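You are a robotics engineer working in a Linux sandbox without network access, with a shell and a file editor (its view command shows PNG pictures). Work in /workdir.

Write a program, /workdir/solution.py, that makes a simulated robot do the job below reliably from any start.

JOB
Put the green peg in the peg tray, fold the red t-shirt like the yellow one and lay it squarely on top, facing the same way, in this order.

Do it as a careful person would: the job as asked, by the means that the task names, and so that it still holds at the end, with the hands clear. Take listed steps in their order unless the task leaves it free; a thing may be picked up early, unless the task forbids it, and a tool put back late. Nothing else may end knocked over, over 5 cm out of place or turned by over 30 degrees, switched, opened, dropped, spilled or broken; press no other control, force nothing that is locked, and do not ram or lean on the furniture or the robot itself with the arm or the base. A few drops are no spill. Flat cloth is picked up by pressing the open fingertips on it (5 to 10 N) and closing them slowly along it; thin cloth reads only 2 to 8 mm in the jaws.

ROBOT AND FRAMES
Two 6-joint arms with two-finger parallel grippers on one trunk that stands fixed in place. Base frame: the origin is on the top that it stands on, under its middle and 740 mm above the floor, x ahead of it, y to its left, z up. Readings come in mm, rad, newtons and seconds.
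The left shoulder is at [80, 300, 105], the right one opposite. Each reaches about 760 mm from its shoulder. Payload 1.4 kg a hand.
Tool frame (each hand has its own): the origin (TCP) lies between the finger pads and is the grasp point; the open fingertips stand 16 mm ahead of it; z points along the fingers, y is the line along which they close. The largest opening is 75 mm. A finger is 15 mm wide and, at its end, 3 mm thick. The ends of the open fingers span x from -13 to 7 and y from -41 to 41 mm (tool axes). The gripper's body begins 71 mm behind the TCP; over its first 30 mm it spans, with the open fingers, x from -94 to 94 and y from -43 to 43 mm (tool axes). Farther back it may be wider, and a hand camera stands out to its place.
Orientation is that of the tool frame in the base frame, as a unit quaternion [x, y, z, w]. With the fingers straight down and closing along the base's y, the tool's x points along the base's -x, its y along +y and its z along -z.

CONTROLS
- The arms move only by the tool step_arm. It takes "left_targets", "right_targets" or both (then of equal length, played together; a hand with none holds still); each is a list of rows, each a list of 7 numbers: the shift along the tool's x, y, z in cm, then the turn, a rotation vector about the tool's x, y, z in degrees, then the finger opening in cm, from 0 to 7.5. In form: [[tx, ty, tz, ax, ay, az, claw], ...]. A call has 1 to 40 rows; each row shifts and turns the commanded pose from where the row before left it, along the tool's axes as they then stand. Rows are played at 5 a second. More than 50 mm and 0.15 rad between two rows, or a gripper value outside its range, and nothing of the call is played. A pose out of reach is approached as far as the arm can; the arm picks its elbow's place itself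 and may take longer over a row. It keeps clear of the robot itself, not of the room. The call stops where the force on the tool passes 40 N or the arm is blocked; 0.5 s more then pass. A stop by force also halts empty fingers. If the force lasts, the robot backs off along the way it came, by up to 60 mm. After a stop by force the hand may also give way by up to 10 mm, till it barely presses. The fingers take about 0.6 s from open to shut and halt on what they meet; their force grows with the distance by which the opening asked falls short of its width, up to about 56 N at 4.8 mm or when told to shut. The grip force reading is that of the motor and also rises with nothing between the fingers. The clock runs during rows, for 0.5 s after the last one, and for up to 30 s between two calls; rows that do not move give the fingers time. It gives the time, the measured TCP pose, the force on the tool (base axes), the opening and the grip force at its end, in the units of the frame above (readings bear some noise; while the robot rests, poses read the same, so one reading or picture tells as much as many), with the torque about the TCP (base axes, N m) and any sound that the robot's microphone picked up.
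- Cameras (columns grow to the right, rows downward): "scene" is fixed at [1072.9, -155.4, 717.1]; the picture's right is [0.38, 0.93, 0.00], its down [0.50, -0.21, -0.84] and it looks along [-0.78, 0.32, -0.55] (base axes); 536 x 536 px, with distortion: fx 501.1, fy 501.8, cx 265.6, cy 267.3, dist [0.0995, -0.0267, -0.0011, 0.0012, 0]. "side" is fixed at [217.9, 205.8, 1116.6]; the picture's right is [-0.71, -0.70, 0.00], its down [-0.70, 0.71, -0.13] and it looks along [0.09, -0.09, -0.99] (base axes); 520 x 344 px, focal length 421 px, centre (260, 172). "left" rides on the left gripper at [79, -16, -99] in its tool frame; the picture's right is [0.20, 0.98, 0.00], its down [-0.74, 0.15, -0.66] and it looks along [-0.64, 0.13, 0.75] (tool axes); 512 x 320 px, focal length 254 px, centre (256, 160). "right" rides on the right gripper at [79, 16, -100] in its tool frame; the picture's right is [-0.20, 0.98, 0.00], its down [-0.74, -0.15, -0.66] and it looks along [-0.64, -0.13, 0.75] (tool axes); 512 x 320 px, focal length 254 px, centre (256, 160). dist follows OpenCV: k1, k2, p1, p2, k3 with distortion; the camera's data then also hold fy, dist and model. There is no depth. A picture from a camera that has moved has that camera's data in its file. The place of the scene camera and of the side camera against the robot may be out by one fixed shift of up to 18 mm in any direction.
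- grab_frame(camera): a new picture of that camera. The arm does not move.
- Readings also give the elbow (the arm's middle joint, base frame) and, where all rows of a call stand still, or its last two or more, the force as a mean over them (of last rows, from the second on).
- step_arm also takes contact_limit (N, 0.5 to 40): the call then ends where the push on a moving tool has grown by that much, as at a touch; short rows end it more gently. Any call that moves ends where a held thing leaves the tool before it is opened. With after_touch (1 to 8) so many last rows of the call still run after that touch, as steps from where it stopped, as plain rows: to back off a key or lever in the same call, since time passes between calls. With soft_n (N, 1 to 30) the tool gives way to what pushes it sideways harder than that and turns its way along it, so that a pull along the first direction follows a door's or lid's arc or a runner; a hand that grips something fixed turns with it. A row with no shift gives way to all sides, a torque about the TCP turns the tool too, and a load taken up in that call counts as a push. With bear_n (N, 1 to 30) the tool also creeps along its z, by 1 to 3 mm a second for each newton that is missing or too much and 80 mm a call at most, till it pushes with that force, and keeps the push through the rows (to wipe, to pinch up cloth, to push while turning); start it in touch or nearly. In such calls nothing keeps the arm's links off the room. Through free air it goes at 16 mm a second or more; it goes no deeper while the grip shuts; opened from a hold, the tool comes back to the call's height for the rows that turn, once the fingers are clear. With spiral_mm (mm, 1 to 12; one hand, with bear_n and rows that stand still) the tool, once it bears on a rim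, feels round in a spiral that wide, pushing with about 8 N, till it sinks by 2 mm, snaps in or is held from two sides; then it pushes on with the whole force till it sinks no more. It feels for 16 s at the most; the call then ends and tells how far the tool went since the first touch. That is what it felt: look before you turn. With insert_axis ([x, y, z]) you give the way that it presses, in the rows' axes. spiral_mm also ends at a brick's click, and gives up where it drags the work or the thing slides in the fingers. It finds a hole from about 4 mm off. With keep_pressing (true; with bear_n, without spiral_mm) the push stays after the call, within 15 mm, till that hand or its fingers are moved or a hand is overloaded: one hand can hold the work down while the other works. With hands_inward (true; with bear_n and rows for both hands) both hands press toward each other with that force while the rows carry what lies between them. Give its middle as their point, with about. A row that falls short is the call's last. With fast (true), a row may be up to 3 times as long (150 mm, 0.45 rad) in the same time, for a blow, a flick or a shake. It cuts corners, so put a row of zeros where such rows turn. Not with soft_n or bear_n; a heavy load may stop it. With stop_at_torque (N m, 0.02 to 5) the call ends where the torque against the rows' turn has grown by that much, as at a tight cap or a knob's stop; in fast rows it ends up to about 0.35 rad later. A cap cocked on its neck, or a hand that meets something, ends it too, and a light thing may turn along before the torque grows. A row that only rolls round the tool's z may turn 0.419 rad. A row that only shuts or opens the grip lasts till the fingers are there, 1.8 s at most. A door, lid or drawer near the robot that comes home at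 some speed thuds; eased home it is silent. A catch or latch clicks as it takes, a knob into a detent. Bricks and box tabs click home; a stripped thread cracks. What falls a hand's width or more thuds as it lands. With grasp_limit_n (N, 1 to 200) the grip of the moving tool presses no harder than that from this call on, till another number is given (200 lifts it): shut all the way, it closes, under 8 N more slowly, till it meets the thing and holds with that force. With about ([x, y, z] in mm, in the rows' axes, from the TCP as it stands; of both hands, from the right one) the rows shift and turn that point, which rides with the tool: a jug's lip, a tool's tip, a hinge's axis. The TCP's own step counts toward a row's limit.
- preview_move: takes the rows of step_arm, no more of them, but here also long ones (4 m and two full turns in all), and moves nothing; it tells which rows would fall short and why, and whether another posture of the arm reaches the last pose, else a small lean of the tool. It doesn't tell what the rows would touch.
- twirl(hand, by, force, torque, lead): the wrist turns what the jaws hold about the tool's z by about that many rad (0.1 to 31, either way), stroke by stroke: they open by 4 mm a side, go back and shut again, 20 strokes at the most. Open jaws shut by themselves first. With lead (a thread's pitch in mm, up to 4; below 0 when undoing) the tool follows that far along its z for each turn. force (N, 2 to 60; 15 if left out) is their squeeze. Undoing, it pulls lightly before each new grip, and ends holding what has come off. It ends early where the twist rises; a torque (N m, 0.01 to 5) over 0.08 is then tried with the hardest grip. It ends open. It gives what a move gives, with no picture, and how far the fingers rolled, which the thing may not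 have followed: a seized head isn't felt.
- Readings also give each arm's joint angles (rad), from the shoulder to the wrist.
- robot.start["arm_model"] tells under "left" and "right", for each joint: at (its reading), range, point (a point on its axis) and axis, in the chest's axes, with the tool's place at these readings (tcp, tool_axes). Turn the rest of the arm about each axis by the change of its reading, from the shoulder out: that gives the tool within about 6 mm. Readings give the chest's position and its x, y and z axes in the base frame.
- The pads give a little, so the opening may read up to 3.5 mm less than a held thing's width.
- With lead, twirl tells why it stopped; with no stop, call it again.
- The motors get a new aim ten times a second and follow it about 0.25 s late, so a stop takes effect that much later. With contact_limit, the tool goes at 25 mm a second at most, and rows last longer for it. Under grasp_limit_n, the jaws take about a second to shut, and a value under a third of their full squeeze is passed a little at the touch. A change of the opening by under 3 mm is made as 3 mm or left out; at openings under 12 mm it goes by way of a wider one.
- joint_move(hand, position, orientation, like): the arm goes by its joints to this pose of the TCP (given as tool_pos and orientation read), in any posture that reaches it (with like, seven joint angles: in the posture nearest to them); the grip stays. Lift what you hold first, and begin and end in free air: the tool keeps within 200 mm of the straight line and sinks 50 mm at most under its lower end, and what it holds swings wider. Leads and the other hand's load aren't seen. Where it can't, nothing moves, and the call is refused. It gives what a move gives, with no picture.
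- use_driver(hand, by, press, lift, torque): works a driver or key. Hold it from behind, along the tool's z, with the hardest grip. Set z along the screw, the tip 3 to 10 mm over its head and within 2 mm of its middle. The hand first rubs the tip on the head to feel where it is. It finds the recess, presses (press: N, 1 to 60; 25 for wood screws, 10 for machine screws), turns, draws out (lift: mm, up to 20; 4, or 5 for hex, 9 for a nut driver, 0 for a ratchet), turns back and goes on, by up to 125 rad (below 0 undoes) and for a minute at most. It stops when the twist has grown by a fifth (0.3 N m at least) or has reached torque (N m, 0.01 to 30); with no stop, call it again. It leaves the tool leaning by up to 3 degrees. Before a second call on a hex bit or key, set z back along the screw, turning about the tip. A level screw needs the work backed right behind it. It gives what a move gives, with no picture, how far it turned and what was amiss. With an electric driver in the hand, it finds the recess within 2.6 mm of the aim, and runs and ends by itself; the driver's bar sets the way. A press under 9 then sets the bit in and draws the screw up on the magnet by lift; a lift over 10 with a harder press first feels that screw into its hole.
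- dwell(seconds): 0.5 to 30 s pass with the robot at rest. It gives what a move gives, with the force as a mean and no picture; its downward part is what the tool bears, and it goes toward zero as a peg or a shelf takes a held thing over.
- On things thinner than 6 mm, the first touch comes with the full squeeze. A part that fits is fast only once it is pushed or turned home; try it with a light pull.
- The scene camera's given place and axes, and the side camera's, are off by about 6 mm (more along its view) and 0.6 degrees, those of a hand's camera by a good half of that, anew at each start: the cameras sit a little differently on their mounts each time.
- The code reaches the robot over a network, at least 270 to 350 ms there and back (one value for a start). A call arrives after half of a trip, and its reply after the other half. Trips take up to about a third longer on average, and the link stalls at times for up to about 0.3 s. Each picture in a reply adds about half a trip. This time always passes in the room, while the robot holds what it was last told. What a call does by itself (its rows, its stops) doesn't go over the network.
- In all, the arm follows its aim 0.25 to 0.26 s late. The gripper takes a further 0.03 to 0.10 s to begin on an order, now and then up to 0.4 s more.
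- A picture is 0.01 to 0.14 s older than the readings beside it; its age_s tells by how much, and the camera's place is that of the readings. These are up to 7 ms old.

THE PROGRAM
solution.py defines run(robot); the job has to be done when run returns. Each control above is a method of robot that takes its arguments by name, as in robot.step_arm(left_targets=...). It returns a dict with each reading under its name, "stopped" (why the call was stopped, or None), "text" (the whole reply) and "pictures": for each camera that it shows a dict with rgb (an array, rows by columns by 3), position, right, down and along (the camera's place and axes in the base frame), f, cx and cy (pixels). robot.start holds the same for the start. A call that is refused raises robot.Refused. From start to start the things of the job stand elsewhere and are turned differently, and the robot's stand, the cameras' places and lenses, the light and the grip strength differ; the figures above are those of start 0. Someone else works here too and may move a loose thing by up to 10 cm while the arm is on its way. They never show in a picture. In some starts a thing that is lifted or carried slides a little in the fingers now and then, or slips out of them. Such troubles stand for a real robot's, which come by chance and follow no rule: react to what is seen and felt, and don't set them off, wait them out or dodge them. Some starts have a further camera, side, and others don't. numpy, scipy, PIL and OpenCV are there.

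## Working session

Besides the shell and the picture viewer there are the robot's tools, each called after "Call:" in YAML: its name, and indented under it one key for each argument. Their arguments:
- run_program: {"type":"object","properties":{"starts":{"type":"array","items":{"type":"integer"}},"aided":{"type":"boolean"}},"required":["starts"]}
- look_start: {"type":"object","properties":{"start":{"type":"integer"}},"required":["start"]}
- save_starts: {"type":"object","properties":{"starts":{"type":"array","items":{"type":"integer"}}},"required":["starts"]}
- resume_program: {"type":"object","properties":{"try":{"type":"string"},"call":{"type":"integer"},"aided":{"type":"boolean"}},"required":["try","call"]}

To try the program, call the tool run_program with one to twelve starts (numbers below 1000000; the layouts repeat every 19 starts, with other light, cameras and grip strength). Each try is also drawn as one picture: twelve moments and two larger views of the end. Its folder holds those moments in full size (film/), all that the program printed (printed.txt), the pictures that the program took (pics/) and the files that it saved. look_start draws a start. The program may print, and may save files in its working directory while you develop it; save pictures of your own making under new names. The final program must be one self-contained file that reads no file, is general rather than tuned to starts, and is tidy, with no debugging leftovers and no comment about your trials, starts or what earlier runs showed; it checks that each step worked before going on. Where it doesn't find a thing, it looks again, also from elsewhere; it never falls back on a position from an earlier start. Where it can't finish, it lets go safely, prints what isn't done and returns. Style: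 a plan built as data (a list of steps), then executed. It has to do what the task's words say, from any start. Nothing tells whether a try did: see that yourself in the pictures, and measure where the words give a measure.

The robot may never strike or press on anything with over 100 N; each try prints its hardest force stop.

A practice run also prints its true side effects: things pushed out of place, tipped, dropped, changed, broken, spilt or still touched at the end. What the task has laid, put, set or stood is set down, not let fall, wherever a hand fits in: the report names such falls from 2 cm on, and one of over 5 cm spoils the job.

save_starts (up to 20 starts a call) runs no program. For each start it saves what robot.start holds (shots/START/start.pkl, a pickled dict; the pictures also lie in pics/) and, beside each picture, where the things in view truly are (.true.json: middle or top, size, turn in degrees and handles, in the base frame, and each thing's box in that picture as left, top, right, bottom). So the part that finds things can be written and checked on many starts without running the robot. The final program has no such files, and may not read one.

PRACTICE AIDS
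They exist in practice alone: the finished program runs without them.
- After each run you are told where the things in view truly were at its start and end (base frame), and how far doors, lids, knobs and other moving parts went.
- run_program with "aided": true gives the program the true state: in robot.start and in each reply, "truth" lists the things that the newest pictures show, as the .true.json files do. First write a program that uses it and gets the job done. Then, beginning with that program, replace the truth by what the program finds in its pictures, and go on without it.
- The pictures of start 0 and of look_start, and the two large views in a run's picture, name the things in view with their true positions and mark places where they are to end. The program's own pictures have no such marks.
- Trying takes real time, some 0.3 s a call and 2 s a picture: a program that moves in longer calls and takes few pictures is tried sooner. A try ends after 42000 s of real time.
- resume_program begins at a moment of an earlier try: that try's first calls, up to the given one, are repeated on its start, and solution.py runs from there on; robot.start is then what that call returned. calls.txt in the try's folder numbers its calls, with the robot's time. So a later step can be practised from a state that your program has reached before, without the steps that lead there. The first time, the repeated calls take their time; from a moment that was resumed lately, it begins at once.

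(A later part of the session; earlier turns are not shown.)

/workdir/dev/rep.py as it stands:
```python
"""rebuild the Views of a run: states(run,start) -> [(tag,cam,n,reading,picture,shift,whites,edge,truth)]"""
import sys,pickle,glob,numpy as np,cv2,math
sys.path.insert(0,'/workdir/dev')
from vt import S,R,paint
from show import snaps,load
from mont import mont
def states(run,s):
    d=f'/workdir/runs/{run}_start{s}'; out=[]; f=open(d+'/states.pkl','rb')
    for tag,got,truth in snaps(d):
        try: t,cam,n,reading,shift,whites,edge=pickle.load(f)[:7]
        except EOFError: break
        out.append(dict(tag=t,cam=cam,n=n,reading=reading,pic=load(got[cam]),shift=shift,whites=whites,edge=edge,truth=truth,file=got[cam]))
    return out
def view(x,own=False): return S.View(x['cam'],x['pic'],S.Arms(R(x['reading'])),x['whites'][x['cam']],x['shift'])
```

```bash
cd /workdir; awk '/== return/{f=1} f' runs/020_start106/log.txt | cut -c1-210 | head -70
```

```text
== return_pile call 101
[269.4s real 2824] return_pile rows 31  
     left at [ 275.7 -181.6   43. ] err [ 2.8  2.4 -2. ] jerr [-0.1  0.7 -0.1  0.7  1.1  0.3] tilt 14 open 69.3 F [ 0.  -0.8  1.1]
[272.5s real 2830] return_pile rows 8  
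     left at [ 269.9 -183.6    3.8] err [ 1.6 -4.3 13.8] jerr [ 0.1 -1.3 -1.4  1.5  0.6 -0.8] tilt 11 open 71.8 F [-1.  -2.7 13.4]
[273.8s real 2833] return_pile rows 2  
     left at [ 271.6 -184.2    4.6] err [-1.3 -0.2 -0.2] jerr [ 0.1  0.  -0.1  0.  -0.6 -0.4] tilt 12 open 71.8 F [-4.7  1.3  7.5]
[275.4s real 2848] return_pile rows 4  
     left at [ 309.4 -187.1    4.9] err [-3.6 -5.1  0.1] jerr [-0.3 -0.3  0.2 -1.3 -0.5  0.2] tilt 12 open 72.1 F [ 1.5 -6.5  1.8]
[276.9s real 2914] return_pile rows 3  
     left at [ 349.8 -184.7    4.6] err [-3.3 -4.6 -0.1] jerr [-0.2 -0.2  0.  -1.  -0.8 -0.1] tilt 12 open 72.1 F [ 0.4 -6.3  2.4]
[278.8s real 2981] return_pile rows 4  
     left at [ 393.5 -181.1    4.1] err [ 0.2 -3.  -0.8] jerr [ 0.2 -0.1  0.2 -1.  -0.5  0.1] tilt 12 open 72.4 F [-6.   3.1  0.4]
[280.3s real 3027] return_pile rows 3  
     left at [ 432.7 -174.2    4.8] err [-0.7  1.9 -0.7] jerr [ 0.  -0.2  0.4 -0.  -0.1 -0. ] tilt 12 open 72.1 F [-6.9  3.1  0.3]
[281.7s real 3070] return_pile rows 3  
     left at [ 470.2 -174.8    3.4] err [-3.3 -0.6 -2.1] jerr [ 0.   0.   0.1 -0.  -1.2 -0.2] tilt 11 open 72.1 F [-5.8  1.4 -0.8]
[283.4s real 3110] return_pile rows 4  
     left at [ 511.6 -172.1    5.7] err [-2.   0.1 -1.1] jerr [ 0.1 -0.2  0.4 -0.1 -0.8  0.7] tilt 12 open 72.1 F [-7.1  0.9 -1.2]
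[284.9s real 3142] return_pile rows 3  
     left at [ 553.1 -169.8    5.7] err [-0.6  0.3 -0.2] jerr [ 0.1 -0.1  0.1  0.  -0.4 -0.1] tilt 12 open 72.1 F [-6.9  1.6 -1. ]
[286.4s real 3177] return_pile rows 3  
     left at [ 593.2 -167.6    5.4] err [-0.6  0.6  0.3] jerr [ 0.  -0.1  0.   0.1 -0.2 -0.3] tilt 12 open 72.1 F [-8.3  0.7 -1.5]
[287.9s real 3216] return_pile rows 3  
     left at [ 634.  -165.1    5.8] err [0.1 1.1 1.2] jerr [ 0.1 -0.6  0.7 -0.3 -0.1  0.6] tilt 12 open 72.1 F [-9.2  0.4 -0.3]
[289.4s real 3247] return_pile rows 3  
     left at [ 675.2 -165.4    5.6] err [ 1.2 -1.2  1.9] jerr [ 0.  -0.4  0.4 -0.6  0.   0.1] tilt 13 open 72.1 F [-11.5  -1.4  -1.9]
[291.5s real 3274] return_pile rows 6  
     left at [ 648.  -169.   129.8] err [ 2.8 -2.9 -0.2] jerr [ 0.3 -1.   1.9 -2.6 -0.7  0.3] tilt 25 open 72.1 F [-0.6  0.8 -1.9]
   SLAB [('yellow', [768, -116, 31], 112.0), ('blue', [764, -119, 10], 109.0)]
[297.8s real 3288] return_pile rows 25  
     left at [476.4 306.6 236.8] err [-1.   0.3  3.8] jerr [ 0.4 -0.5 -0.3  0.  -0.5  1. ] tilt 46 open 72.1 F [1.2 0.4 4. ]
     right at [-136.4 -536.8  241.1] err [-1.   0.3 -4.5] jerr [ 0.1  0.1  0.7 -0.2 -0.4  0. ] tilt 45 open 32.2 F [-3.3  0.5 -3.7]
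   truth [[702, -70, 43], [743, -30, 43], [704, -110, 56], [782, -116, 43]] neck [728, -24, 53] open 0.29 top 82.0
   pile [ 748. -132.   64.] 112 true [([768, -116, 31], 112.0), ([764, -119, 10], 109.0)]
   done? return_pile False
== return_pile call 119
[303.2s real 3300] return_pile rows 16  
     left at [ 622.7 -149.8   52.7] err [ 2.5 -1.   7.7] jerr [ 0.5 -1.   0.1 -0.5 -0.9 -0.1] tilt 13 open 72.1 F [ 4.5 -0.5  1.5]
[306.0s real 3348] return_pile rows 10  
     left at [ 615.5 -148.1    1.2] err [ 1.2 -4.4 15.4] jerr [-0.6 -1.5 -0.8  0.7  0.9 -0.5] tilt 12 open 72.1 F [ 3.6 -0.8  8. ]
[307.3s real 3374] return_pile rows 2  
     left at [ 618.3 -149.6    2.3] err [-1.8 -0.8  0.1] jerr [-0.2  0.1 -0.3  0.4  0.   0. ] tilt 12 open 72.1 F [-9.7 -2.5  2.5]
[308.6s real 3400] return_pile rows 2  
     left at [ 650.5 -143.6    6.6] err [ 1.9 -0.8  4.4] jerr [ 0.3 -0.9  0.8 -0.9 -0.5 -0. ] tilt 13 open 72.1 F [-10.2  -2.3  -0.4]
[310.2s real 3435] return_pile rows 4  
     left at [ 671.2 -135.9    6.7] err [-6.   0.9  8.5] jerr [-0.2 -1.6  1.   0.9 -0.2 -0.1] tilt 15 open 72.1 F [-10.4  -2.6   1.5]
[312.6s real 3471] return_pile rows 7  
     left at [ 650.8 -131.   135.4] err [ 8.7 -2.5  5.4] jerr [ 0.3 -0.5  0.2 -2.2  0.2  0.2] tilt 25 open 72.1 F [-1.1  0.1 -0.4]
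   SLAB [('yellow', [820, -120, 31], 102.0), ('blue', [783, -117, 10], 105.0)]
[316.4s real 3480] return_pile rows 12  
     left at [472.4 306.1 236.8] err [-5.  -0.3  3.9] jerr [ 0.4 -1.1 -0.1  0.6  0.3 -0.2] tilt 46 open 72.1 F [ 0.4 -0.5  3.4]
     right at [-136.7 -534.6  245.2] err [-1.2  2.5 -0.5] jerr [-0.1 -0.4  0.2  0.3 -0.1 -0.2] tilt 45 open 32.2 F [ 1.6  0.7 -2. ]
   truth [[764, -64, 43], [812, -31, 43], [755, -105, 55], [835, -122, 43]] neck [784, -26, 45] open 0.29 top 77.0
   pile [ 748. -132.   64.] 112 true [([820, -120, 31], 102.0), ([783, -117, 10], 105.0)]
   SETBACK done the pile is not in view
[319.8s real 3489] return_pile rows 4  
     left at [473.1 305.8 239.6] err [ 0.7 -0.3  2.7] jerr [ 0.3 -0.6  0.2 -0.6 -0.8  0.9] tilt 47 open 39.5 F [2.1 0.9 2.5]
     right at [-136.6 -533.6  247.1] err [0.  1.  1.9] jerr [-0.3 -0.5  0.2 -0.2  0.5 -0.1] tilt 46 open 40.9 F [ 1.2 -1.2  4.2]
[323.7s real 3496] return_pile rows 14  
     left at [477.7  19.5 217.1] err [ 0.3  2.3 -2.9] jerr [ 0.1  0.1  0.5 -0.   0.7 -0.6] tilt 19 open 0.0 F [0.4 1.3 2.6]
[327.4s real 3503] return_pile rows 11  
     left at [298.8 -95.9 217.2] err [-1.6  0.4 -2.8] jerr [-0.   0.1  0.5 -0.1 -0.5  0.2] tilt 19 open 0.0 F [0.8 0.4 2.4]
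[330.7s real 3510] return_pile rows 9  
     left at [142.9 -74.3 216.3] err [ 0.7  1.5 -3.7] jerr [-0.4  0.3  0.5  0.2  0.7 -0.7] tilt 18 open 0.0 F [0.5 0.2 1.8]
[336.0s real 3520] return_pile rows 19  
     left at [473.8 307.  235.9] err [-3.6  0.6  3. ] jerr [ 0.8 -0.9  0.   0.2 -0.5  0.7] tilt 46 open 0.0 F [0.4 1.  3.3]
     right at [-136.4 -536.5  242.9] err [-0.9  0.6 -2.7] jerr [-0.  -0.2  0.6 -0.2 -0.3  0.1] tilt 45 open 40.9 F [-2.6  0.2 -3.4]
   truth [[764, -64, 43], [812, -31, 43], [755, -105, 55], [835, -122, 43]] neck [784, -26, 45] open 0.29 top 77.0
   pile [ 790. -146.   64.] 97 true [([820, -120, 31], 102.0), ([783, -117, 10], 105.0)]
```

```bash
cd /workdir; cat dev/r19.py; ls runs/020_start106; grep -h "there\|RELEASE" runs/020_start{95,97,98,103,104,105,106,109,113}/log.txt | cut -c1-200; for s in 95 97 98 103 104 105 106 109 113; do awk '/== return/{f=1} !f && /   pile /{l=$0} f && /left at/{n++; if(n==2){print l; print $0}}' runs/020_start$s/log.txt | cut -c1-130; done
```

```text
def slabs(job, what):
    for cam in ('side', 'scene'):
        r = job.robot.grab_frame(camera=cam)
        T = {t['name']: t for t in r['truth'] if 'centre' in t}
        if 'folded yellow t-shirt' in T and 'folded blue t-shirt' in T: break
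    p, R = job.arms.pose('left')
    log('SLAB', what, [(n[7:-8], tt(T[n]['centre']), T[n]['yaw'] + 45) for n in ('folded yellow t-shirt', 'folded blue t-shirt') if n in T], 'tip', p, 'line', round(math.degrees(bearing(R[:, 1])) % 180), 'tilt', round(math.degrees(math.acos(-R[2, 2]))), 'F', np.array(job.arms.reading['left_wrist_force']))
def run(robot):
    n = layout(robot); job = Job(robot); job.look()
    try: job.peg_in_tray()
    except Setback: job.look(True); job.peg_in_tray()
    outline = job.cloth(14); c = outline.mean(0); arms = job.arms
    spot = farthest(outline, at(1, -0.2)); spot = spot + 30 * unit(c - spot)
    pin = {'left': Pinch(spot + UP, ALONG, 55)}
    route = [Leg([Station({'left': spot + 60 * UP}), Station({'left': at(200, -250, 120)}), Station({'left': at(60, -260, 80)}), Station({'left': at(20, -260, 30)})], 0)]
    job.take(pin, route, 14); job.lead(route); job.release(route[0].postures[-1], 50)
    variants = [dict(lean=0.18, gap=5, force=8), dict(lean=0.0, gap=5, force=12), dict(lean=0.18, gap=1, force=12), dict(lean=0.32, gap=3, force=16)]
    state = dict(on=False, k=0)
    def watch(s, r, legs, **k):
        if state['on'] and len(legs) == 1:
            state['k'] += 1
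            if state['k'] % 2: slabs(job, 'pushing')
    wrap(Arms, 'move', watch)
    home = job.home
    for k in range(4):
        VAR.update(variants[(k + n) % 4]); log('CYCLE', (k + n) % 4, variants[(k + n) % 4])
        try:
            job.look(); slabs(job, 'before')
            try: job.find_pile()
            except Setback: job.look(True); job.find_pile()
            job.draw_pile(at(412, job.edge + 160)); job.look(); slabs(job, 'fetched'); job.find_pile()
            state.update(on=True, k=0)
            job.push_pile((home.centre - job.pile.centre) * FLAT); state['on'] = False
            arms.park(); slabs(job, 'pushed')
        except Setback as e:
            log('SETBACK', e); state['on'] = False; job.let_go()
calls.txt
film
film.png
log.txt
pics
printed.txt
snaps.txt
solution.py
states.pkl
   there {'left': array([-12. ,  10. ,  -2.4]), 'right': array([-6. , -8. ,  3.8])}
   RELEASE {'left': [71.0, 38.0, 70.0], 'right': [68.0, -79.0, 68.0]} [4.8, 3.2]
   there {'left': array([0. , 0. , 0.4]), 'right': array([-8. , -8. , -2.9])}
   RELEASE {'left': [68.0, 47.0, 66.0], 'right': [60.0, -89.0, 65.0]} [4.4, 4.2]
   there {'left': array([ 0. ,  2. , -1.9]), 'right': array([ -4. , -10. ,  -1.2])}
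   RELEASE {'left': [68.0, 51.0, 67.0], 'right': [61.0, -82.0, 68.0]} [4.3, 4.6]
   there {'left': array([-14.,  16.,  -0.]), 'right': array([-4. ,  0. ,  3.7])}
   RELEASE {'left': [70.0, 47.0, 68.0], 'right': [63.0, -87.0, 69.0]} [5.0, 3.5]
   there {'left': array([  6. , -22. ,   1.4]), 'right': array([ 22. , -18. ,   5.1])}
   RELEASE {'left': [70.0, 56.0, 67.0], 'right': [65.0, -73.0, 70.0]} [4.6, 3.2]
   there {'left': array([ 2. ,  0. , -2.4]), 'right': array([ 2. , -4. ,  6.4])}
   RELEASE {'left': [66.0, 47.0, 62.0], 'right': [64.0, -89.0, 69.0]} [4.5, 3.1]
   there {'left': array([0. , 8. , 0.6]), 'right': array([ -6. , -14. ,  -7.2])}
   RELEASE {'left': [68.0, 49.0, 64.0], 'right': [64.0, -88.0, 68.0]} [4.9, 3.1]
   there {'left': array([-2. ,  4. , -0.7]), 'right': array([ -6., -12.,  -6.])}
   RELEASE {'left': [68.0, 49.0, 65.0], 'right': [64.0, -84.0, 70.0]} [3.8, 2.9]
   there {'left': array([0. , 0. , 0.8]), 'right': array([  6. , -10. ,   9.4])}
   RELEASE {'left': [69.0, 44.0, 65.0], 'right': [60.0, -83.0, 64.0]} [4.3, 3.4]
   pile [ 398. -242.   64.] 92 true [([408, -224, 31], 88.0), ([435, -228, 10], 84.0)]
     left at [ 247.9 -237.3   -0.2] err [ 2.2 -4.  11.9] jerr [ 0.1 -1.7  0.1 -0.2  0.8 -0.3] tilt 11 open 72.2 F [-0.3  0.   8. ]
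   pile [ 416. -240.   64.] 92 true [([414, -228, 31], 90.0), ([412, -230, 10], 88.0)]
     left at [ 279.7 -245.1    0.7] err [ 4.3 -4.4 13.2] jerr [-0.1 -1.3 -0.5  0.4  1.8 -0. ] tilt 12 open 72.1 F [-3.3  2.2  7. ]
   pile [ 402. -180.   64.] 94 true [([396, -184, 31], 89.0), ([395, -186, 10], 87.0)]
     left at [ 261.3 -185.8    2.3] err [-0.4 -4.  12.3] jerr [-0.2 -1.3 -1.   1.   0.6 -0.4] tilt 11 open 71.0 F [ 2. -1. 11.]
   pile [ 406. -188.   64.] 95 true [([415, -177, 31], 91.0), ([413, -180, 10], 88.0)]
     left at [ 256.2 -184.2    3.3] err [-0.3 -6.5 11.5] jerr [ 0.2 -1.3 -1.   0.4 -0.5  0.3] tilt 12 open 69.5 F [-1.4  0.  10.5]
   pile [ 438. -180.   64.] 100 true [([439, -209, 31], 97.0), ([432, -209, 10], 95.0)]
     left at [ 307.2 -216.6    5.1] err [ 2.7 -6.9 16.7] jerr [ 0.  -1.4 -1.7  1.2  1.  -1. ] tilt 12 open 71.8 F [-0.7 -1.5 11.8]
   pile [ 416. -238.   64.] 95 true [([416, -228, 31], 92.0), ([414, -230, 10], 90.0)]
     left at [ 280.6 -250.8    2.4] err [ 2.9 -4.9 15.1] jerr [-0.1 -1.3 -1.1  0.9  1.4 -0.3] tilt 12 open 71.0 F [-0.5  2.7  8.6]
   pile [ 408. -178.   64.] 98 true [([413, -168, 31], 93.0), ([410, -170, 10], 90.0)]
     left at [ 269.9 -183.6    3.8] err [ 1.6 -4.3 13.8] jerr [ 0.1 -1.3 -1.4  1.5  0.6 -0.8] tilt 11 open 71.8 F [-1.  -2.7 13.4]
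   pile [ 404. -234.   64.] 90 true [([409, -230, 31], 90.0), ([408, -231, 10], 88.0)]
     left at [ 263.6 -234.6    6. ] err [ 2.1 -4.5 17.9] jerr [-0.4 -1.8 -0.9  1.2  1.8  0.2] tilt 12 open 72.2 F [ 0.6 -1.4 11.7]
   pile [ 420. -232.   64.] 95 true [([420, -222, 31], 92.0), ([416, -224, 10], 90.0)]
     left at [ 285.9 -247.4    2. ] err [ 6.2 -7.4 14.5] jerr [ 0.  -1.1 -1.1  0.3  2.4 -0.5] tilt 13 open 70.9 F [ 0.2 -1.5  8. ]
```

```bash
cd /workdir; cat dev/t20.py; python3 dev/t20.py 016 018 020
```

```text
"""hem corners against the half fold and the last pinches"""
import sys,re,glob,ast,numpy as np
num=lambda s:[float(a) for a in re.findall(r'-?\d+\.?\d*',s)]
for run in sys.argv[1:]:
  for d in sorted(glob.glob(f'/workdir/runs/{run}_start*'),key=lambda d:int(d.split('start')[1])):
    L=open(d+'/log.txt').read().split('\n'); i=[k for k,l in enumerate(L) if l.startswith('== lay_on')]
    if not i: continue
    i=i[0]; j=[k for k,l in enumerate(L) if l.startswith('== fold_in')][-1]
    tr=[l for l in L[:i] if l.startswith('   truth')][-1]; t=np.array(num(tr)[:15]).reshape(5,3)
    p=[l for l in L[i:] if l.startswith('   pinch {')]
    if not p: continue
    n=num(p[0]); r=np.array(n[:3]); l=np.array(n[4:7]); ml=np.array(n[8:11]); mr=np.array(n[11:14]); up=(l-r)/np.linalg.norm(l-r); side=np.array([-up[1],up[0],0]); o=r-17*up
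    if "{'right'" in p[0].split('misses')[1]: ml,mr=mr,ml
    k=[k for k,x in enumerate(L) if k>i and x.startswith('   pinched')][0]; at={x.split()[0]:np.array(num(x)[:3]) for x in L[k-2:k]}
    tp=num([x for x in L[j:] if x.startswith('   pinch {')][0]); span=np.linalg.norm(np.subtract(tp[:3],tp[4:7]))
    f=lambda q:'(%4.0f %4.0f)'%((q-o)@up,(q-o)@side)
    print(d[-12:].split('start')[1].rjust(4),'len',[x for x in L[j:] if x.startswith('   lie')][0].split()[1],'Tspan %3.0f'%span,[x for x in L[j:] if x.startswith('   pinched')][0][11:],'| hem1',f(t[1]),'hem0',f(t[0]),'neck',f(t[4]),'| R',f(at['right']-mr),'L',f(at['left']-ml),'mR',mr[:2].round(),'mL',ml[:2].round(),L[k][11:],'ang %.0f'%np.degrees(np.arctan2(up[1],up[0])))Traceback (most recent call last):
  File "/workdir/dev/t20.py", line 13, in <module>
    if "{'right'" in p[0].split('misses')[1]: ml,mr=mr,ml
                     ~~~~~~~~~~~~~~~~~~~~^^^
IndexError: list index out of range
```

```bash
cd /workdir; python3 dev/last.py 020 spread,fold_in_half res=2.4 cols=6
```

```text
(no output)
```

View /workdir/dev/o.png

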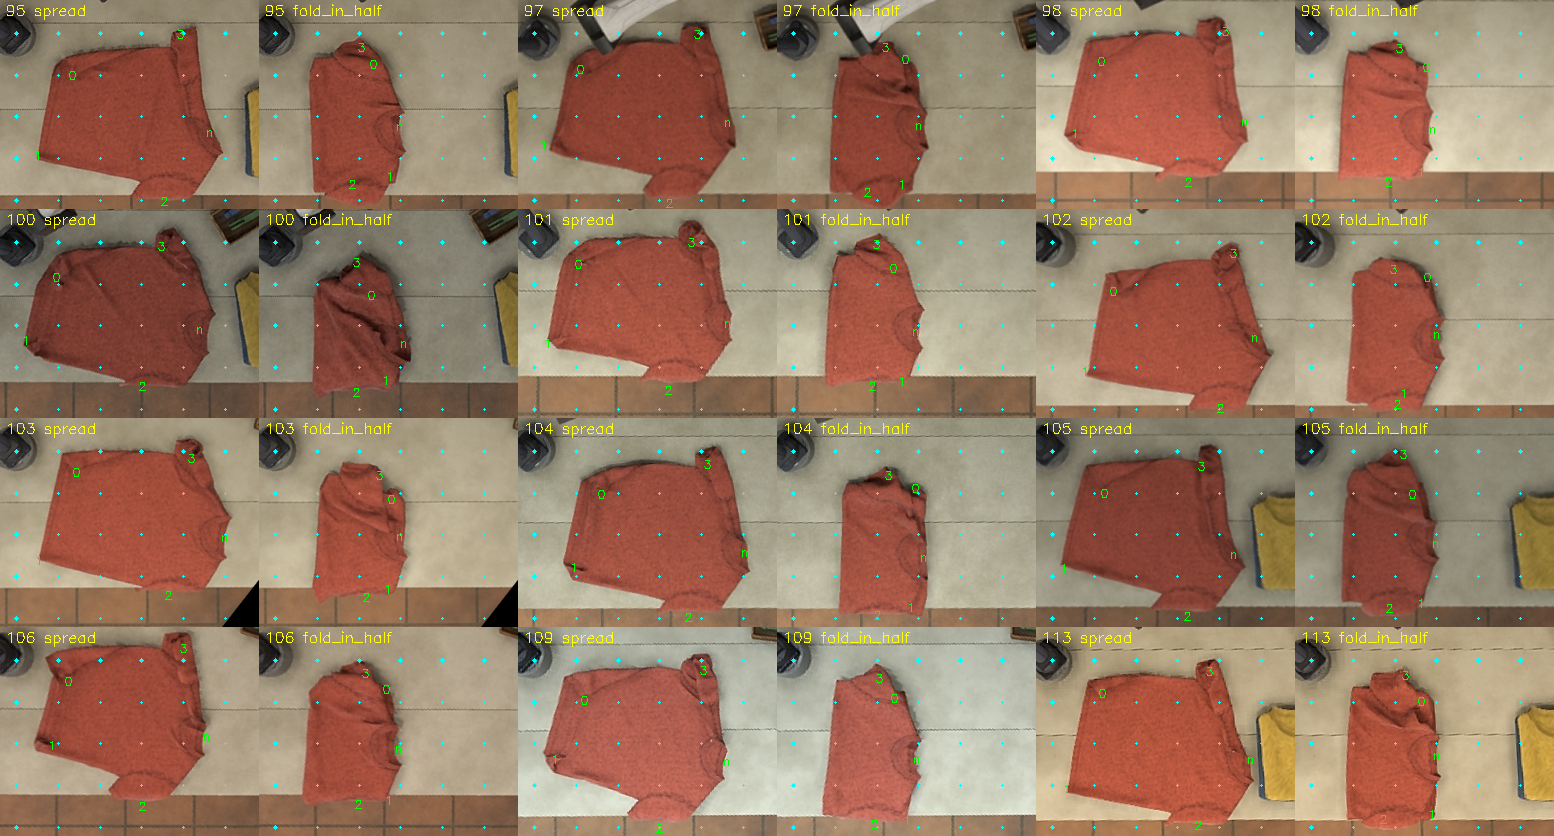

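```bash
cd /workdir; python3 dev/t20.py 018 020; awk '/== fold_in/{f=1} /== fetch/{f=0} f' runs/020_start100/log.txt | cut -c1-220; awk '/== fold_in/{f=1} /== fetch/{f=0} f' runs/020_start102/log.txt | cut -c1-220
```

```text
  76 len 434 Tspan 250 [4.1, 4.1] | hem1 ( 187  -65) hem0 ( 179  197) neck ( 207   73) | R (  29   -6) L ( 157   -5) mR [15.  4.] mL [-8. -9.] [3.8, 6.1] ang 5
  77 len 393 Tspan 250 [2.6, 3.8] | hem1 ( 177  -29) hem0 ( 111  124) neck ( 227   73) | R (  17   -2) L ( 158   -6) mR [-7. -0.] mL [-3. -1.] [4.2, 6.4] ang -3
  78 len 380 Tspan 250 [4.0, 3.0] | hem1 ( 191  -59) hem0 ( 176  187) neck ( 221   74) | R (  20    5) L ( 154    0) mR [ 5. 11.] mL [-1.  4.] [5.8, 6.0] ang -5
  79 len 433 Tspan 247 [3.6, 4.2] | hem1 ( 206  -44) hem0 ( 171  194) neck ( 211   79) | R (  20   -0) L ( 158    1) mR [ 5. 11.] mL [7. 4.] [5.4, 7.2] ang -1
  80 len 436 Tspan 233 [5.0, 4.4] | hem1 ( 199  -36) hem0 ( 167  226) neck ( 207   78) | R (  21   -5) L ( 161  -10) mR [-2. -1.] mL [-12. -15.] [4.3, 4.5] ang -7
  84 len 413 Tspan 231 [4.6, 5.1] | hem1 ( 165  -18) hem0 ( 176  249) neck ( 224   67) | R (  35   -2) L ( 161    2) mR [ 9. 24.] mL [-4.  4.] [6.5, 6.2] ang 0
  88 len 418 Tspan 250 [5.0, 3.6] | hem1 ( 192  -33) hem0 ( 143  232) neck ( 233   73) | R (  21    4) L ( 158   -6) mR [-1.  5.] mL [-5.  5.] [5.0, 6.3] ang 3
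  89 len 431 Tspan 228 [4.2, 3.6] | hem1 ( 185  -44) hem0 ( 155  206) neck ( 204   75) | R (  29    2) L ( 157  -12) mR [15. 11.] mL [ 0. -5.] [6.7, 6.3] ang 1
  90 len 390 Tspan 250 [5.1, 4.1] | hem1 ( 138  -34) hem0 ( 158  223) neck ( 245   59) | R (  19    0) L ( 159   -2) mR [1. 8.] mL [ 5. 12.] [4.8, 5.8] ang 1
  91 len 429 Tspan 250 [3.6, 3.6] | hem1 ( 210  -50) hem0 ( 134  216) neck ( 226   73) | R (  27   -3) L ( 159   -6) mR [7. 2.] mL [-4. -1.] [5.5, 5.9] ang 0
  93 len 378 Tspan 250 [4.8, 4.2] | hem1 ( 188  -60) hem0 ( 201  228) neck ( 230   69) | R (  18   -6) L ( 151   -3) mR [-3. 10.] mL [-0. -2.] [2.8, 6.0] ang 0
  95 len 430 Tspan 250 [4.0, 4.0] | hem1 ( 189  -34) hem0 ( 158  237) neck ( 214   86) | R (  27   -4) L ( 160   -3) mR [16. 11.] mL [-2. -3.] [4.8, 5.2] ang 2
  97 len 427 Tspan 250 [4.6, 3.7] | hem1 ( 190  -67) hem0 ( 186  233) neck ( 223   76) | R (  20    3) L ( 159   -1) mR [-4. 21.] mL [-8.  8.] [4.8, 6.3] ang -2
  98 len 429 Tspan 235 [4.3, 3.3] | hem1 ( 186  -39) hem0 ( 187  214) neck ( 207   65) | R (  23   -2) L ( 157    1) mR [-2. -1.] mL [ 3. -6.] [5.6, 6.9] ang -3
 100 len 434 Tspan 234 [2.6, 3.2] | hem1 ( 188  -39) hem0 ( 148  166) neck ( 225   51) | R (  19   -1) L ( 161    5) mR [-8. -4.] mL [1. 2.] [3.5, 3.5] ang -1
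 101 len 430 Tspan 227 [3.6, 4.3] | hem1 ( 194  -41) hem0 ( 158  228) neck ( 220   78) | R (  10    4) L ( 159   -0) mR [-12.  10.] mL [3. 4.] [1.9, 5.8] ang -3
 102 len 422 Tspan 250 [4.1, 2.6] | hem1 ( 138  -70) hem0 ( 172  213) neck ( 204   77) | R (  37   -1) L ( 162    5) mR [12. 10.] mL [ 0. -0.] [5.8, 3.2] ang -4
 103 len 441 Tspan 250 [3.8, 4.2] | hem1 ( 195  -61) hem0 ( 195  154) neck ( 218   67) | R (  26    3) L ( 160   -2) mR [20.  8.] mL [  6. -12.] [4.0, 6.2] ang -1
 104 len 437 Tspan 250 [4.1, 4.1] | hem1 ( 185  -67) hem0 ( 183  218) neck ( 209   53) | R (  27    2) L ( 158    3) mR [ 20. -15.] mL [ -3. -34.] [5.1, 6.2] ang -2
 105 len 429 Tspan 250 [3.5, 4.5] | hem1 ( 185  -69) hem0 ( 155  192) neck ( 214   77) | R (  24   -1) L ( 159   -3) mR [8. 4.] mL [-0. -1.] [4.5, 5.9] ang -2
 106 len 395 Tspan 234 [5.2, 4.5] | hem1 ( 204  -43) hem0 ( 180  223) neck ( 218   83) | R (  20   -3) L ( 160   -4) mR [ 2. 12.] mL [ 5. -2.] [4.2, 5.6] ang -4
 109 len 429 Tspan 250 [4.0, 3.7] | hem1 ( 200  -71) hem0 ( 138  219) neck ( 207   78) | R (  23   -1) L ( 157    4) mR [7. 6.] mL [8. 6.] [4.3, 5.3] ang -6
 113 len 433 Tspan 250 [2.9, 3.8] | hem1 ( 209  -65) hem0 ( 176  205) neck ( 215   78) | R (  28   -0) L ( 159   -1) mR [13. 14.] mL [4. 6.] [5.3, 5.9] ang -2
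== fold_in_half call 34
   lie 434 -13 [ 444.9 -255.4    0. ]
   hinge off/tilt [(0, 2), (21, 27), (12, 24), (5, 25), (0, 30)]
   hinge off/tilt [(0, 4), (19, 27), (17, 25), (4, 25), (0, 31)]
[103.3s real 1547] fold_in_half rows 22  
     left at [264.4 -55.3  46.1] err [-1.9  4.3  1.1] jerr [ 0.2 -0.1 -0.1  1.1 -0.9  0.4] tilt 2 open 43.2 F [0.6 0.6 1.7]
     right at [ 202.6 -292.5   42.1] err [-1.5  6.7 -2.9] jerr [0.1 0.6 0.3 0.3 1.7 0.5] tilt 6 open 43.2 F [1. 0. 2.]
   miss left [266.4 -59.7   3. ] -> [0. 0. 0.]
   miss right [ 212.2 -287.3    3. ] -> [-8.  -2.1  0. ]
   pinch {'left': (array([266.4, -59.7,   3. ]), -13), 'right': (array([ 212.2, -287.3,    3. ]), -13)} misses {'left': array([0., 0., 0.]), 'right': array([-8. , -2.1,  0. ])}
[105.5s real 1554] fold_in_half rows 2  
     left at [268.3 -61.   34. ] err [ 1.9 -1.3  1. ] jerr [-0.2 -0.1 -0.1 -0.1  0.9 -0.2] tilt 3 open 43.2 F [2.3 1.1 3.1]
     right at [ 205.4 -292.9   30.2] err [ 1.2 -3.6 -2.8] jerr [-0.1  0.3 -0.  -0.5 -0.8  0.1] tilt 3 open 43.2 F [5.6 2.1 0.4]
[106.8s real 1557] fold_in_half rows 2  
     left at [267.1 -61.1  23.3] err [ 0.7 -1.4  0.3] jerr [ 0.1  0.1 -0.2 -0.1  0.2 -0.3] tilt 3 open 43.2 F [ 0.4 -0.2  2.4]
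     right at [ 206.4 -288.9   22.8] err [ 2.2  0.4 -0.2] jerr [ 0.1  0.1 -0.1 -0.3  0.1  0.5] tilt 4 open 43.2 F [ 0.4 -0.4  2.4]
[109.2s real 1605] fold_in_half rows 8  
     left at [263.1 -57.6   0.6] err [-2.5 -0.4  8.1] jerr [ 0.  -1.2 -0.9  1.7 -0.8 -0.2] tilt 3 open 2.6 F [-0.5 -1.  10.7]
     right at [ 201.6 -291.8    1. ] err [ 6.   0.4 15.3] jerr [ 0.1 -1.5 -1.5  1.3  0.4 -0.4] tilt 3 open 3.2 F [ 2.5  0.1 13.6]
   pinched [2.6, 3.2]
   hinge off/tilt [(1, 2), (1, 2), (11, 16), (21, 27), (20, 26)]
[112.1s real 1701] fold_in_half rows 10  
     left at [ 308.  -100.5  240.5] err [-2.   3.5 -4.5] jerr [-0.4  0.5  0.2  1.1  0.1 -0.4] tilt 24 open 2.6 F [-1.9  0.7 -5.1]
     right at [ 299.5 -342.6  236.1] err [-2.5 -0.6 -8.9] jerr [ 0.   0.5  0.5  0.9 -0.5  0.8] tilt 29 open 2.9 F [-5.8 -1.2 -4.4]
   hinge off/tilt [(14, 21), (9, 26), (7, 27), (3, 29), (1, 31), (4, 18)]
[115.6s real 1784] fold_in_half rows 13  
     left at [ 104.6 -100.8   17.5] err [ 4.6  3.2 -2.5] jerr [-0.4  0.6  0.3  0.8  1.4 -0.9] tilt 20 open 2.6 F [-0.4 -7.3  0.2]
     right at [  91.  -340.7   19. ] err [-0.9  1.3 -1. ] jerr [ 0.2  0.3 -0.2  0.6 -0.2  0.8] tilt 30 open 2.9 F [4.4 0.9 0.5]
   hinge off/tilt [(5, 15)]
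   hinge off/tilt [(6, 12)]
   hinge off/tilt [(4, 17), (5, 14)]
[117.6s real 1819] fold_in_half rows 6  
     left at [ 74.7 -95.7 121.3] err [8.5 6.2 1.3] jerr [-0.1 -1.   1.4  1.   1.1 -0.2] tilt 15 open 29.6 F [ 0.8  2.1 -0.2]
     right at [  62.6 -347.   122. ] err [ 4.5 -3.   2. ] jerr [ 0.3 -0.  -0.1 -1.4 -0.1  0.2] tilt 32 open 30.2 F [-0.3  2.4 -1.7]
[122.2s real 1832] fold_in_half rows 19  
     left at [477.  305.2 237.7] err [-0.4 -1.2  4.8] jerr [-0.9 -0.7 -0.2 -0.1  1.2 -0.9] tilt 46 open 29.6 F [1.6 0.5 4.4]
     right at [-139.1 -533.5  242.6] err [-3.7  3.6 -3. ] jerr [-0.2 -0.5  0.6  0.5 -0.8  0.7] tilt 45 open 30.2 F [ 0.7  0.3 -4.3]
   truth [[231, -127, 2], [267, -332, -28], [193, -361, -100], [194, -48, 4]] neck [306, -243, 8] open 0.43 top 46.0
   done? fold_in_half True
   pile [ 612. -158.   39.] 98 true [([601, -164, 31], 97.0), ([594, -164, 10], 95.0)]
   done? fetch_pile False
== fold_in_half call 54
   lie 422 -10 [ 516.6 -259.     0. ]
   hinge off/tilt [(0, 0), (20, 26), (14, 25), (8, 25), (0, 30)]
   hinge off/tilt [(0, 0), (22, 28), (14, 25), (10, 26), (1, 30)]
[145.2s real 1761] fold_in_half rows 27  
     left at [334.8 -78.   45.8] err [-2.9 -0.1  0.8] jerr [-0.  -0.1 -0.1  0.4 -1.   0.4] tilt 1 open 42.9 F [-0.4 -0.4  2.3]
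     right at [ 299.1 -323.1   48.1] err [ 5.  -0.8  3.1] jerr [-0.  -0.6  0.4 -1.3 -0.1 -0.1] tilt 2 open 42.6 F [-2.6 -2.7  1.2]
   miss left [325.9 -74.2   3. ] -> [12. -4.  0.]
   miss right [ 284.  -320.6    3. ] -> [ 3.9 13.6  0. ]
   pinch {'left': (array([325.9, -74.2,   3. ]), -10), 'right': (array([ 284. , -320.6,    3. ]), 170)} misses {'left': array([12., -4.,  0.]), 'right': array([ 3.9, 13.6,  0. ])}
[147.5s real 1770] fold_in_half rows 2  
     left at [339.8 -75.6  33.6] err [1.9 2.6 0.6] jerr [ 0.2  0.2 -0.2  0.7  0.4  0.3] tilt 3 open 42.9 F [ 4.3 -3.1  0.7]
     right at [ 289.3 -308.1   26.5] err [ 1.4 -1.1 -6.5] jerr [-0.2  1.1 -0.4 -0.3  0.1  0.4] tilt 4 open 42.6 F [7.1 6.4 0.7]
[148.7s real 1773] fold_in_half rows 2  
     left at [338.9 -79.4  23. ] err [ 1.  -1.2  0. ] jerr [-0.1  0.2 -0.2 -0.   0.3  0.2] tilt 4 open 42.9 F [ 0.  -0.8  2.8]
     right at [ 288.9 -306.3   18.6] err [ 1.   0.7 -4.4] jerr [-0.2  0.6 -0.1 -0.3  0.6 -0.2] tilt 5 open 42.6 F [7.1 6.  1.8]
[151.7s real 1824] fold_in_half rows 11  
     left at [340.1 -81.2   3.8] err [ 4.2 -6.3 12.3] jerr [-0.1 -1.6 -1.4  1.   0.9 -0. ] tilt 5 open 4.1 F [ 2.1 -1.1 15. ]
     right at [ 294.5 -306.6    2.4] err [13.8 -2.6 20.5] jerr [ 0.3 -1.5 -2.  -0.3 -1.3  0.8] tilt 4 open 2.6 F [ 4.1  3.8 13.2]
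   pinched [4.1, 2.6]
   hinge off/tilt [(3, 3), (2, 3), (10, 17), (20, 28), (21, 27)]
[156.7s real 1899] fold_in_half rows 16  
     left at [ 325.8 -108.8  244.6] err [ 3.8 -0.8 -0.4] jerr [-0.   0.2  0.2 -0.3  1.3  0. ] tilt 28 open 3.8 F [-0.9  3.5 -4.4]
     right at [ 309.8 -340.   237.6] err [-4.2  2.3 -7.4] jerr [-0.1  0.6 -0.3  1.4  0.8  1.8] tilt 30 open 2.6 F [-4.  -1.8 -3.5]
   hinge off/tilt [(14, 22), (11, 21), (7, 25), (4, 30), (3, 30), (3, 24)]
[160.0s real 1971] fold_in_half rows 12  
     left at [ 118.8 -110.7   19.2] err [ 6.8 -2.7 -0.8] jerr [ 0.4 -0.3  0.9 -0.8  1.4  0.4] tilt 25 open 3.8 F [-0.1  5.7  0.1]
     right at [ 102.  -342.4   21.4] err [-1.9 -0.   1.4] jerr [-0.4 -0.9  0.3  0.4  0.4 -0.2] tilt 32 open 2.6 F [2.3 1.9 0.5]
   hinge off/tilt [(2, 18)]
   hinge off/tilt [(2, 16)]
   hinge off/tilt [(2, 21), (7, 12)]
[162.1s real 2012] fold_in_half rows 6  
     left at [  81.8 -112.   125. ] err [ 3.6 -4.   5. ] jerr [ 0.3 -0.7 -0.3 -0.1  1.1  0. ] tilt 13 open 29.6 F [-0.5  1.2 -0.8]
     right at [  76.5 -340.7  118. ] err [ 6.4  1.7 -2. ] jerr [-0.1  0.9  0.3 -1.6  1.1 -0.6] tilt 31 open 30.2 F [-0.6 -3.  -2.1]
[167.1s real 2024] fold_in_half rows 21  
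     left at [473.8 306.1 234.3] err [-3.7 -0.3  1.3] jerr [-0.1 -0.8  0.2  0.3  0.7 -0.2] tilt 46 open 29.6 F [0.9 1.7 3.6]
     right at [-135.7 -537.9  239. ] err [-0.3 -0.9 -6.6] jerr [-0.   1.2 -0.   0.5  0.1 -0.7] tilt 44 open 30.2 F [-1.4  2.1 -4.3]
   truth [[277, -83, 2], [223, -363, 1], [205, -389, -63], [196, -64, 1]] neck [301, -221, 12] open 0.46 top 33.0
   done? fold_in_half True
   pile [ 764. -216.   39.] 98 true [([758, -219, 31], 97.0), ([750, -218, 10], 95.0)]
   SETBACK done the pile is not in view
[169.3s real 2030] fetch_pile rows 4  
     left at [473.5 305.6 235.2] err [-0.3 -0.5  0.9] jerr [-0.1 -0.5  0.3 -0.3 -0.1  0.4] tilt 46 open 39.7 F [1.2 0.6 3.1]
     right at [-136.3 -536.7  243.9] err [-0.7  1.3  4.9] jerr [-0.2 -0.6 -0.4  0.2 -0.1  1.1] tilt 45 open 40.0 F [ 2.1 -0.3  2.4]
[173.0s real 2037] fetch_pile rows 14  
     left at [476.   14.  217.8] err [-1.4 -3.3 -2.2] jerr [ 0.1  0.4  0.1  0.  -1.2 -0.1] tilt 19 open 0.0 F [-0.1  0.9  2.7]
[176.6s real 2046] fetch_pile rows 11  
     left at [305.4 -93.8 216.9] err [ 5.   2.5 -3.1] jerr [0.1 0.1 0.5 0.1 1.5 0. ] tilt 19 open 0.0 F [0.9 1.  1.3]
[179.7s real 2053] fetch_pile rows 9  
     left at [142.2 -77.1 217.6] err [-0.  -1.3 -2.4] jerr [-0.   0.   0.6 -0.6  0.2  0.1] tilt 19 open 0.0 F [ 0.4 -1.   1.8]
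[184.8s real 2064] fetch_pile rows 19  
     left at [475.1 303.2 233.7] err [-2.3 -3.2  0.7] jerr [-0.8 -1.1  0.6  0.   1.1 -1.8] tilt 46 open 0.0 F [0.9 1.8 3.8]
     right at [-136.1 -537.2  250.2] err [-0.7 -0.1  4.6] jerr [-0.  -0.5 -0.2 -0.3 -0.2  0. ] tilt 46 open 40.0 F [-0.1 -1.9  1.2]
   truth [[277, -83, 2], [223, -363, 1], [205, -389, -63], [196, -64, 1]] neck [301, -221, 12] open 0.46 top 33.0
   pile [ 764. -216.   39.] 98 true [([758, -219, 31], 97.0), ([750, -218, 10], 95.0)]
   done? fetch_pile False
```

```bash
cd /workdir; for d in runs/018_start* runs/020_start*; do echo -n "${d##*/} "; awk '/^== /{t=substr($2,1,4)} /pinched/{sub(/ *pinched /,""); printf "%s%s ", t, $0} /SETBACK act/{printf "!%s ", $3$4$5$6}' $d/log.txt; echo; done; python3 dev/fin.py 020
```

```text
018_start76 open[4.6, 6.7] spre[3.5, 6.1] fold[4.1, 4.1] lay_[3.8, 6.1] 
018_start77 open[4.8, 6.1] spre[3.2, 6.7] fold[2.6, 3.8] lay_[4.2, 6.4] !thet-shirtliesneither !thet-shirtliesneither !thet-shirtliesneither !thet-shirtliesneither 
018_start78 open[5.5, 5.5] spre[3.0, 6.5] spre[8.2, 8.2] spre[8.0, 4.0] fold[4.0, 3.0] lay_[5.8, 6.0] !thet-shirtliesneither !thet-shirtliesneither !thet-shirtliesneither !thet-shirtliesneither 
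018_start79 open[4.2, 4.2] spre[3.9, 6.9] fold[3.6, 4.2] lay_[5.4, 7.2] !thet-shirtliesneither !thet-shirtliesneither !thet-shirtliesneither !thet-shirtliesneither 
018_start80 open[7.5, 5.8] spre[3.4, 4.8] fold[5.0, 4.4] lay_[4.3, 4.5] !thet-shirtliesneither !thet-shirtliesneither !thet-shirtliesneither !thet-shirtliesneither 
018_start84 open[6.2, 5.9] spre[3.5, 6.2] spre[45.4, 45.6] !aposewasout spre[45.6, 45.6] !aposewasout spre[45.4, 45.6] !aposewasout spre[4.1, 4.1] fold[4.6, 5.1] lay_[6.5, 6.2] !thet-shirtliesneither !thet-shirtliesneither !thet-shirtliesneither !thet-shirtliesneither 
018_start88 open[5.9, 4.3] spre[4.6, 4.6] fold[5.0, 3.6] lay_[5.0, 6.3] !thet-shirtliesneither !thet-shirtliesneither !thet-shirtliesneither !thet-shirtliesneither 
018_start89 open[7.4, 6.3] spre[5.9, 6.5] fold[4.2, 3.6] lay_[6.7, 6.3] 
018_start90 open[6.1, 7.8] spre[3.1, 5.8] spre[5.4, 7.1] fold[4.8, 1.7] !thefingerscaughttoo fold[5.1, 4.1] lay_[4.8, 5.8] !thet-shirtliesneither !thet-shirtliesneither !thet-shirtliesneither !thet-shirtliesneither 
018_start91 open[4.0, 4.6] spre[3.2, 7.0] fold[3.6, 3.6] lay_[5.5, 5.9] !thet-shirtliesneither 
018_start92 open[3.8, 4.5] spre[3.2, 6.4] fold[3.5, 3.2] !theedgeofthe !theedgeofthe !theedgeofthe !theedgeofthe !theedgeofthe 
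018_start93 open[4.0, 4.2] spre[3.0, 4.2] spre[45.8, 45.6] !aposewasout spre[45.6, 46.2] !aposewasout spre[45.6, 46.0] !aposewasout spre[7.0, 6.6] fold[4.8, 4.2] lay_[2.8, 6.0] !thet-shirtliesneither !thet-shirtliesneither !thet-shirtliesneither !thet-shirtliesneither 
020_start100 open[4.1, 4.3] spre[3.5, 6.4] fold[2.6, 3.2] lay_[3.5, 3.5] !thet-shirtliesneither !thet-shirtliesneither !thet-shirtliesneither !thet-shirtliesneither 
020_start101 open[3.4, 4.6] spre[3.1, 4.3] fold[3.6, 4.3] lay_[1.9, 5.8] !stoppedinrow4 lay_[0.0, 2.2] !thefingerscaughttoo lay_[0.0, 2.4] !stoppedinrow11 lay_[0.0, 5.5] !thefingerscaughttoo lay_[2.9, 6.2] 
020_start102 open[8.1, 5.2] spre[3.2, 6.7] fold[4.1, 2.6] lay_[5.8, 3.2] !thet-shirtliesneither !thet-shirtliesneither !thet-shirtliesneither !thet-shirtliesneither 
020_start103 open[5.5, 5.8] spre[3.5, 6.0] fold[3.8, 4.2] lay_[4.0, 6.2] 
020_start104 open[4.9, 5.7] spre[5.1, 6.2] fold[4.1, 4.1] lay_[5.1, 6.2] 
020_start105 !aposewasout open[5.6, 4.9] spre[2.4, 4.2] fold[3.5, 4.5] lay_[4.5, 5.9] 
020_start106 open[7.0, 7.7] spre[3.5, 7.0] fold[5.2, 4.5] lay_[4.2, 5.6] 
020_start109 open[7.0, 5.9] spre[3.2, 6.3] fold[4.0, 3.7] lay_[4.3, 5.3] 
020_start113 open[6.2, 5.9] spre[3.8, 6.1] fold[2.9, 3.8] lay_[5.3, 5.9] 
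020_start95 open[7.0, 5.5] spre[3.5, 6.8] fold[4.0, 4.0] lay_[4.8, 5.2] 
020_start97 !thepegisnot open[6.3, 4.8] spre[2.7, 5.8] fold[4.6, 3.7] lay_[4.8, 6.3] !thet-shirtliesneither !thet-shirtliesneither !thet-shirtliesneither !thet-shirtliesneither 
020_start98 open[4.6, 4.3] spre[3.0, 4.3] fold[4.3, 3.3] lay_[5.6, 6.9] 
  95 LL LR UR UL ( -89 -130) ( +88 -104) ( +79 +100) (-107  +73) neck (  -6  +92 z51) mid ( -4 -19) top 81 yaw 88
  97 LL LR UR UL (-107 -122) ( +89 -105) ( +88 +102) (-103  +71) neck (  +8 +105 z44) mid ( -6 -16) top 74 yaw 90
  98 LL LR UR UL ( -79 -121) ( +94  -99) ( +77 +113) ( -98  +87) neck (  +2 +101 z49) mid ( -1  -9) top 77 yaw 89
 100 LL LR UR UL ( -47 -148) ( +98  -92) ( +84 +100) ( -86  +96) neck (  -1 +129 z43) mid ( -1 -27) top 97 yaw 90
 101 LL LR UR UL (-106  -93) ( +79  -89) ( +68 +143) (-113  +83) neck ( +38 +119 z44) mid (-17  +8) top 76 yaw 87
 102 LL LR UR UL (-131 -145) ( +90 -128) ( +88  +88) (-108  +51) neck ( +11  +91 z46) mid (-23 -49) top 75 yaw 101
 103 LL LR UR UL (-111 -110) ( +77 -101) ( +66 +108) (-109 +102) neck (  -5  +99 z53) mid (-20  -8) top 72 yaw 91
 104 LL LR UR UL ( -76 -105) (+106  -90) ( +69 +121) ( -81 +113) neck ( +12  +95 z61) mid ( +9  -3) top 81 yaw 97
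 105 LL LR UR UL ( -88 -111) ( +91 -115) ( +88  +97) ( -93 +100) neck (  +5  +97 z51) mid ( -0 -14) top 80 yaw 92
 106 LL LR UR UL ( -99 -117) ( +80 -103) ( +81 +101) (-102  +85) neck (  -1 +100 z54) mid (-11 -14) top 82 yaw 93
 109 LL LR UR UL ( -90 -114) ( +86 -105) ( +86  +98) ( -88  +95) neck (  +8  +95 z47) mid ( -4 -14) top 85 yaw 90
 113 LL LR UR UL ( -81 -122) ( +95 -115) ( +87  +94) ( -89  +94) neck (  +9  +90 z58) mid ( +3 -19) top 78 yaw 92
```

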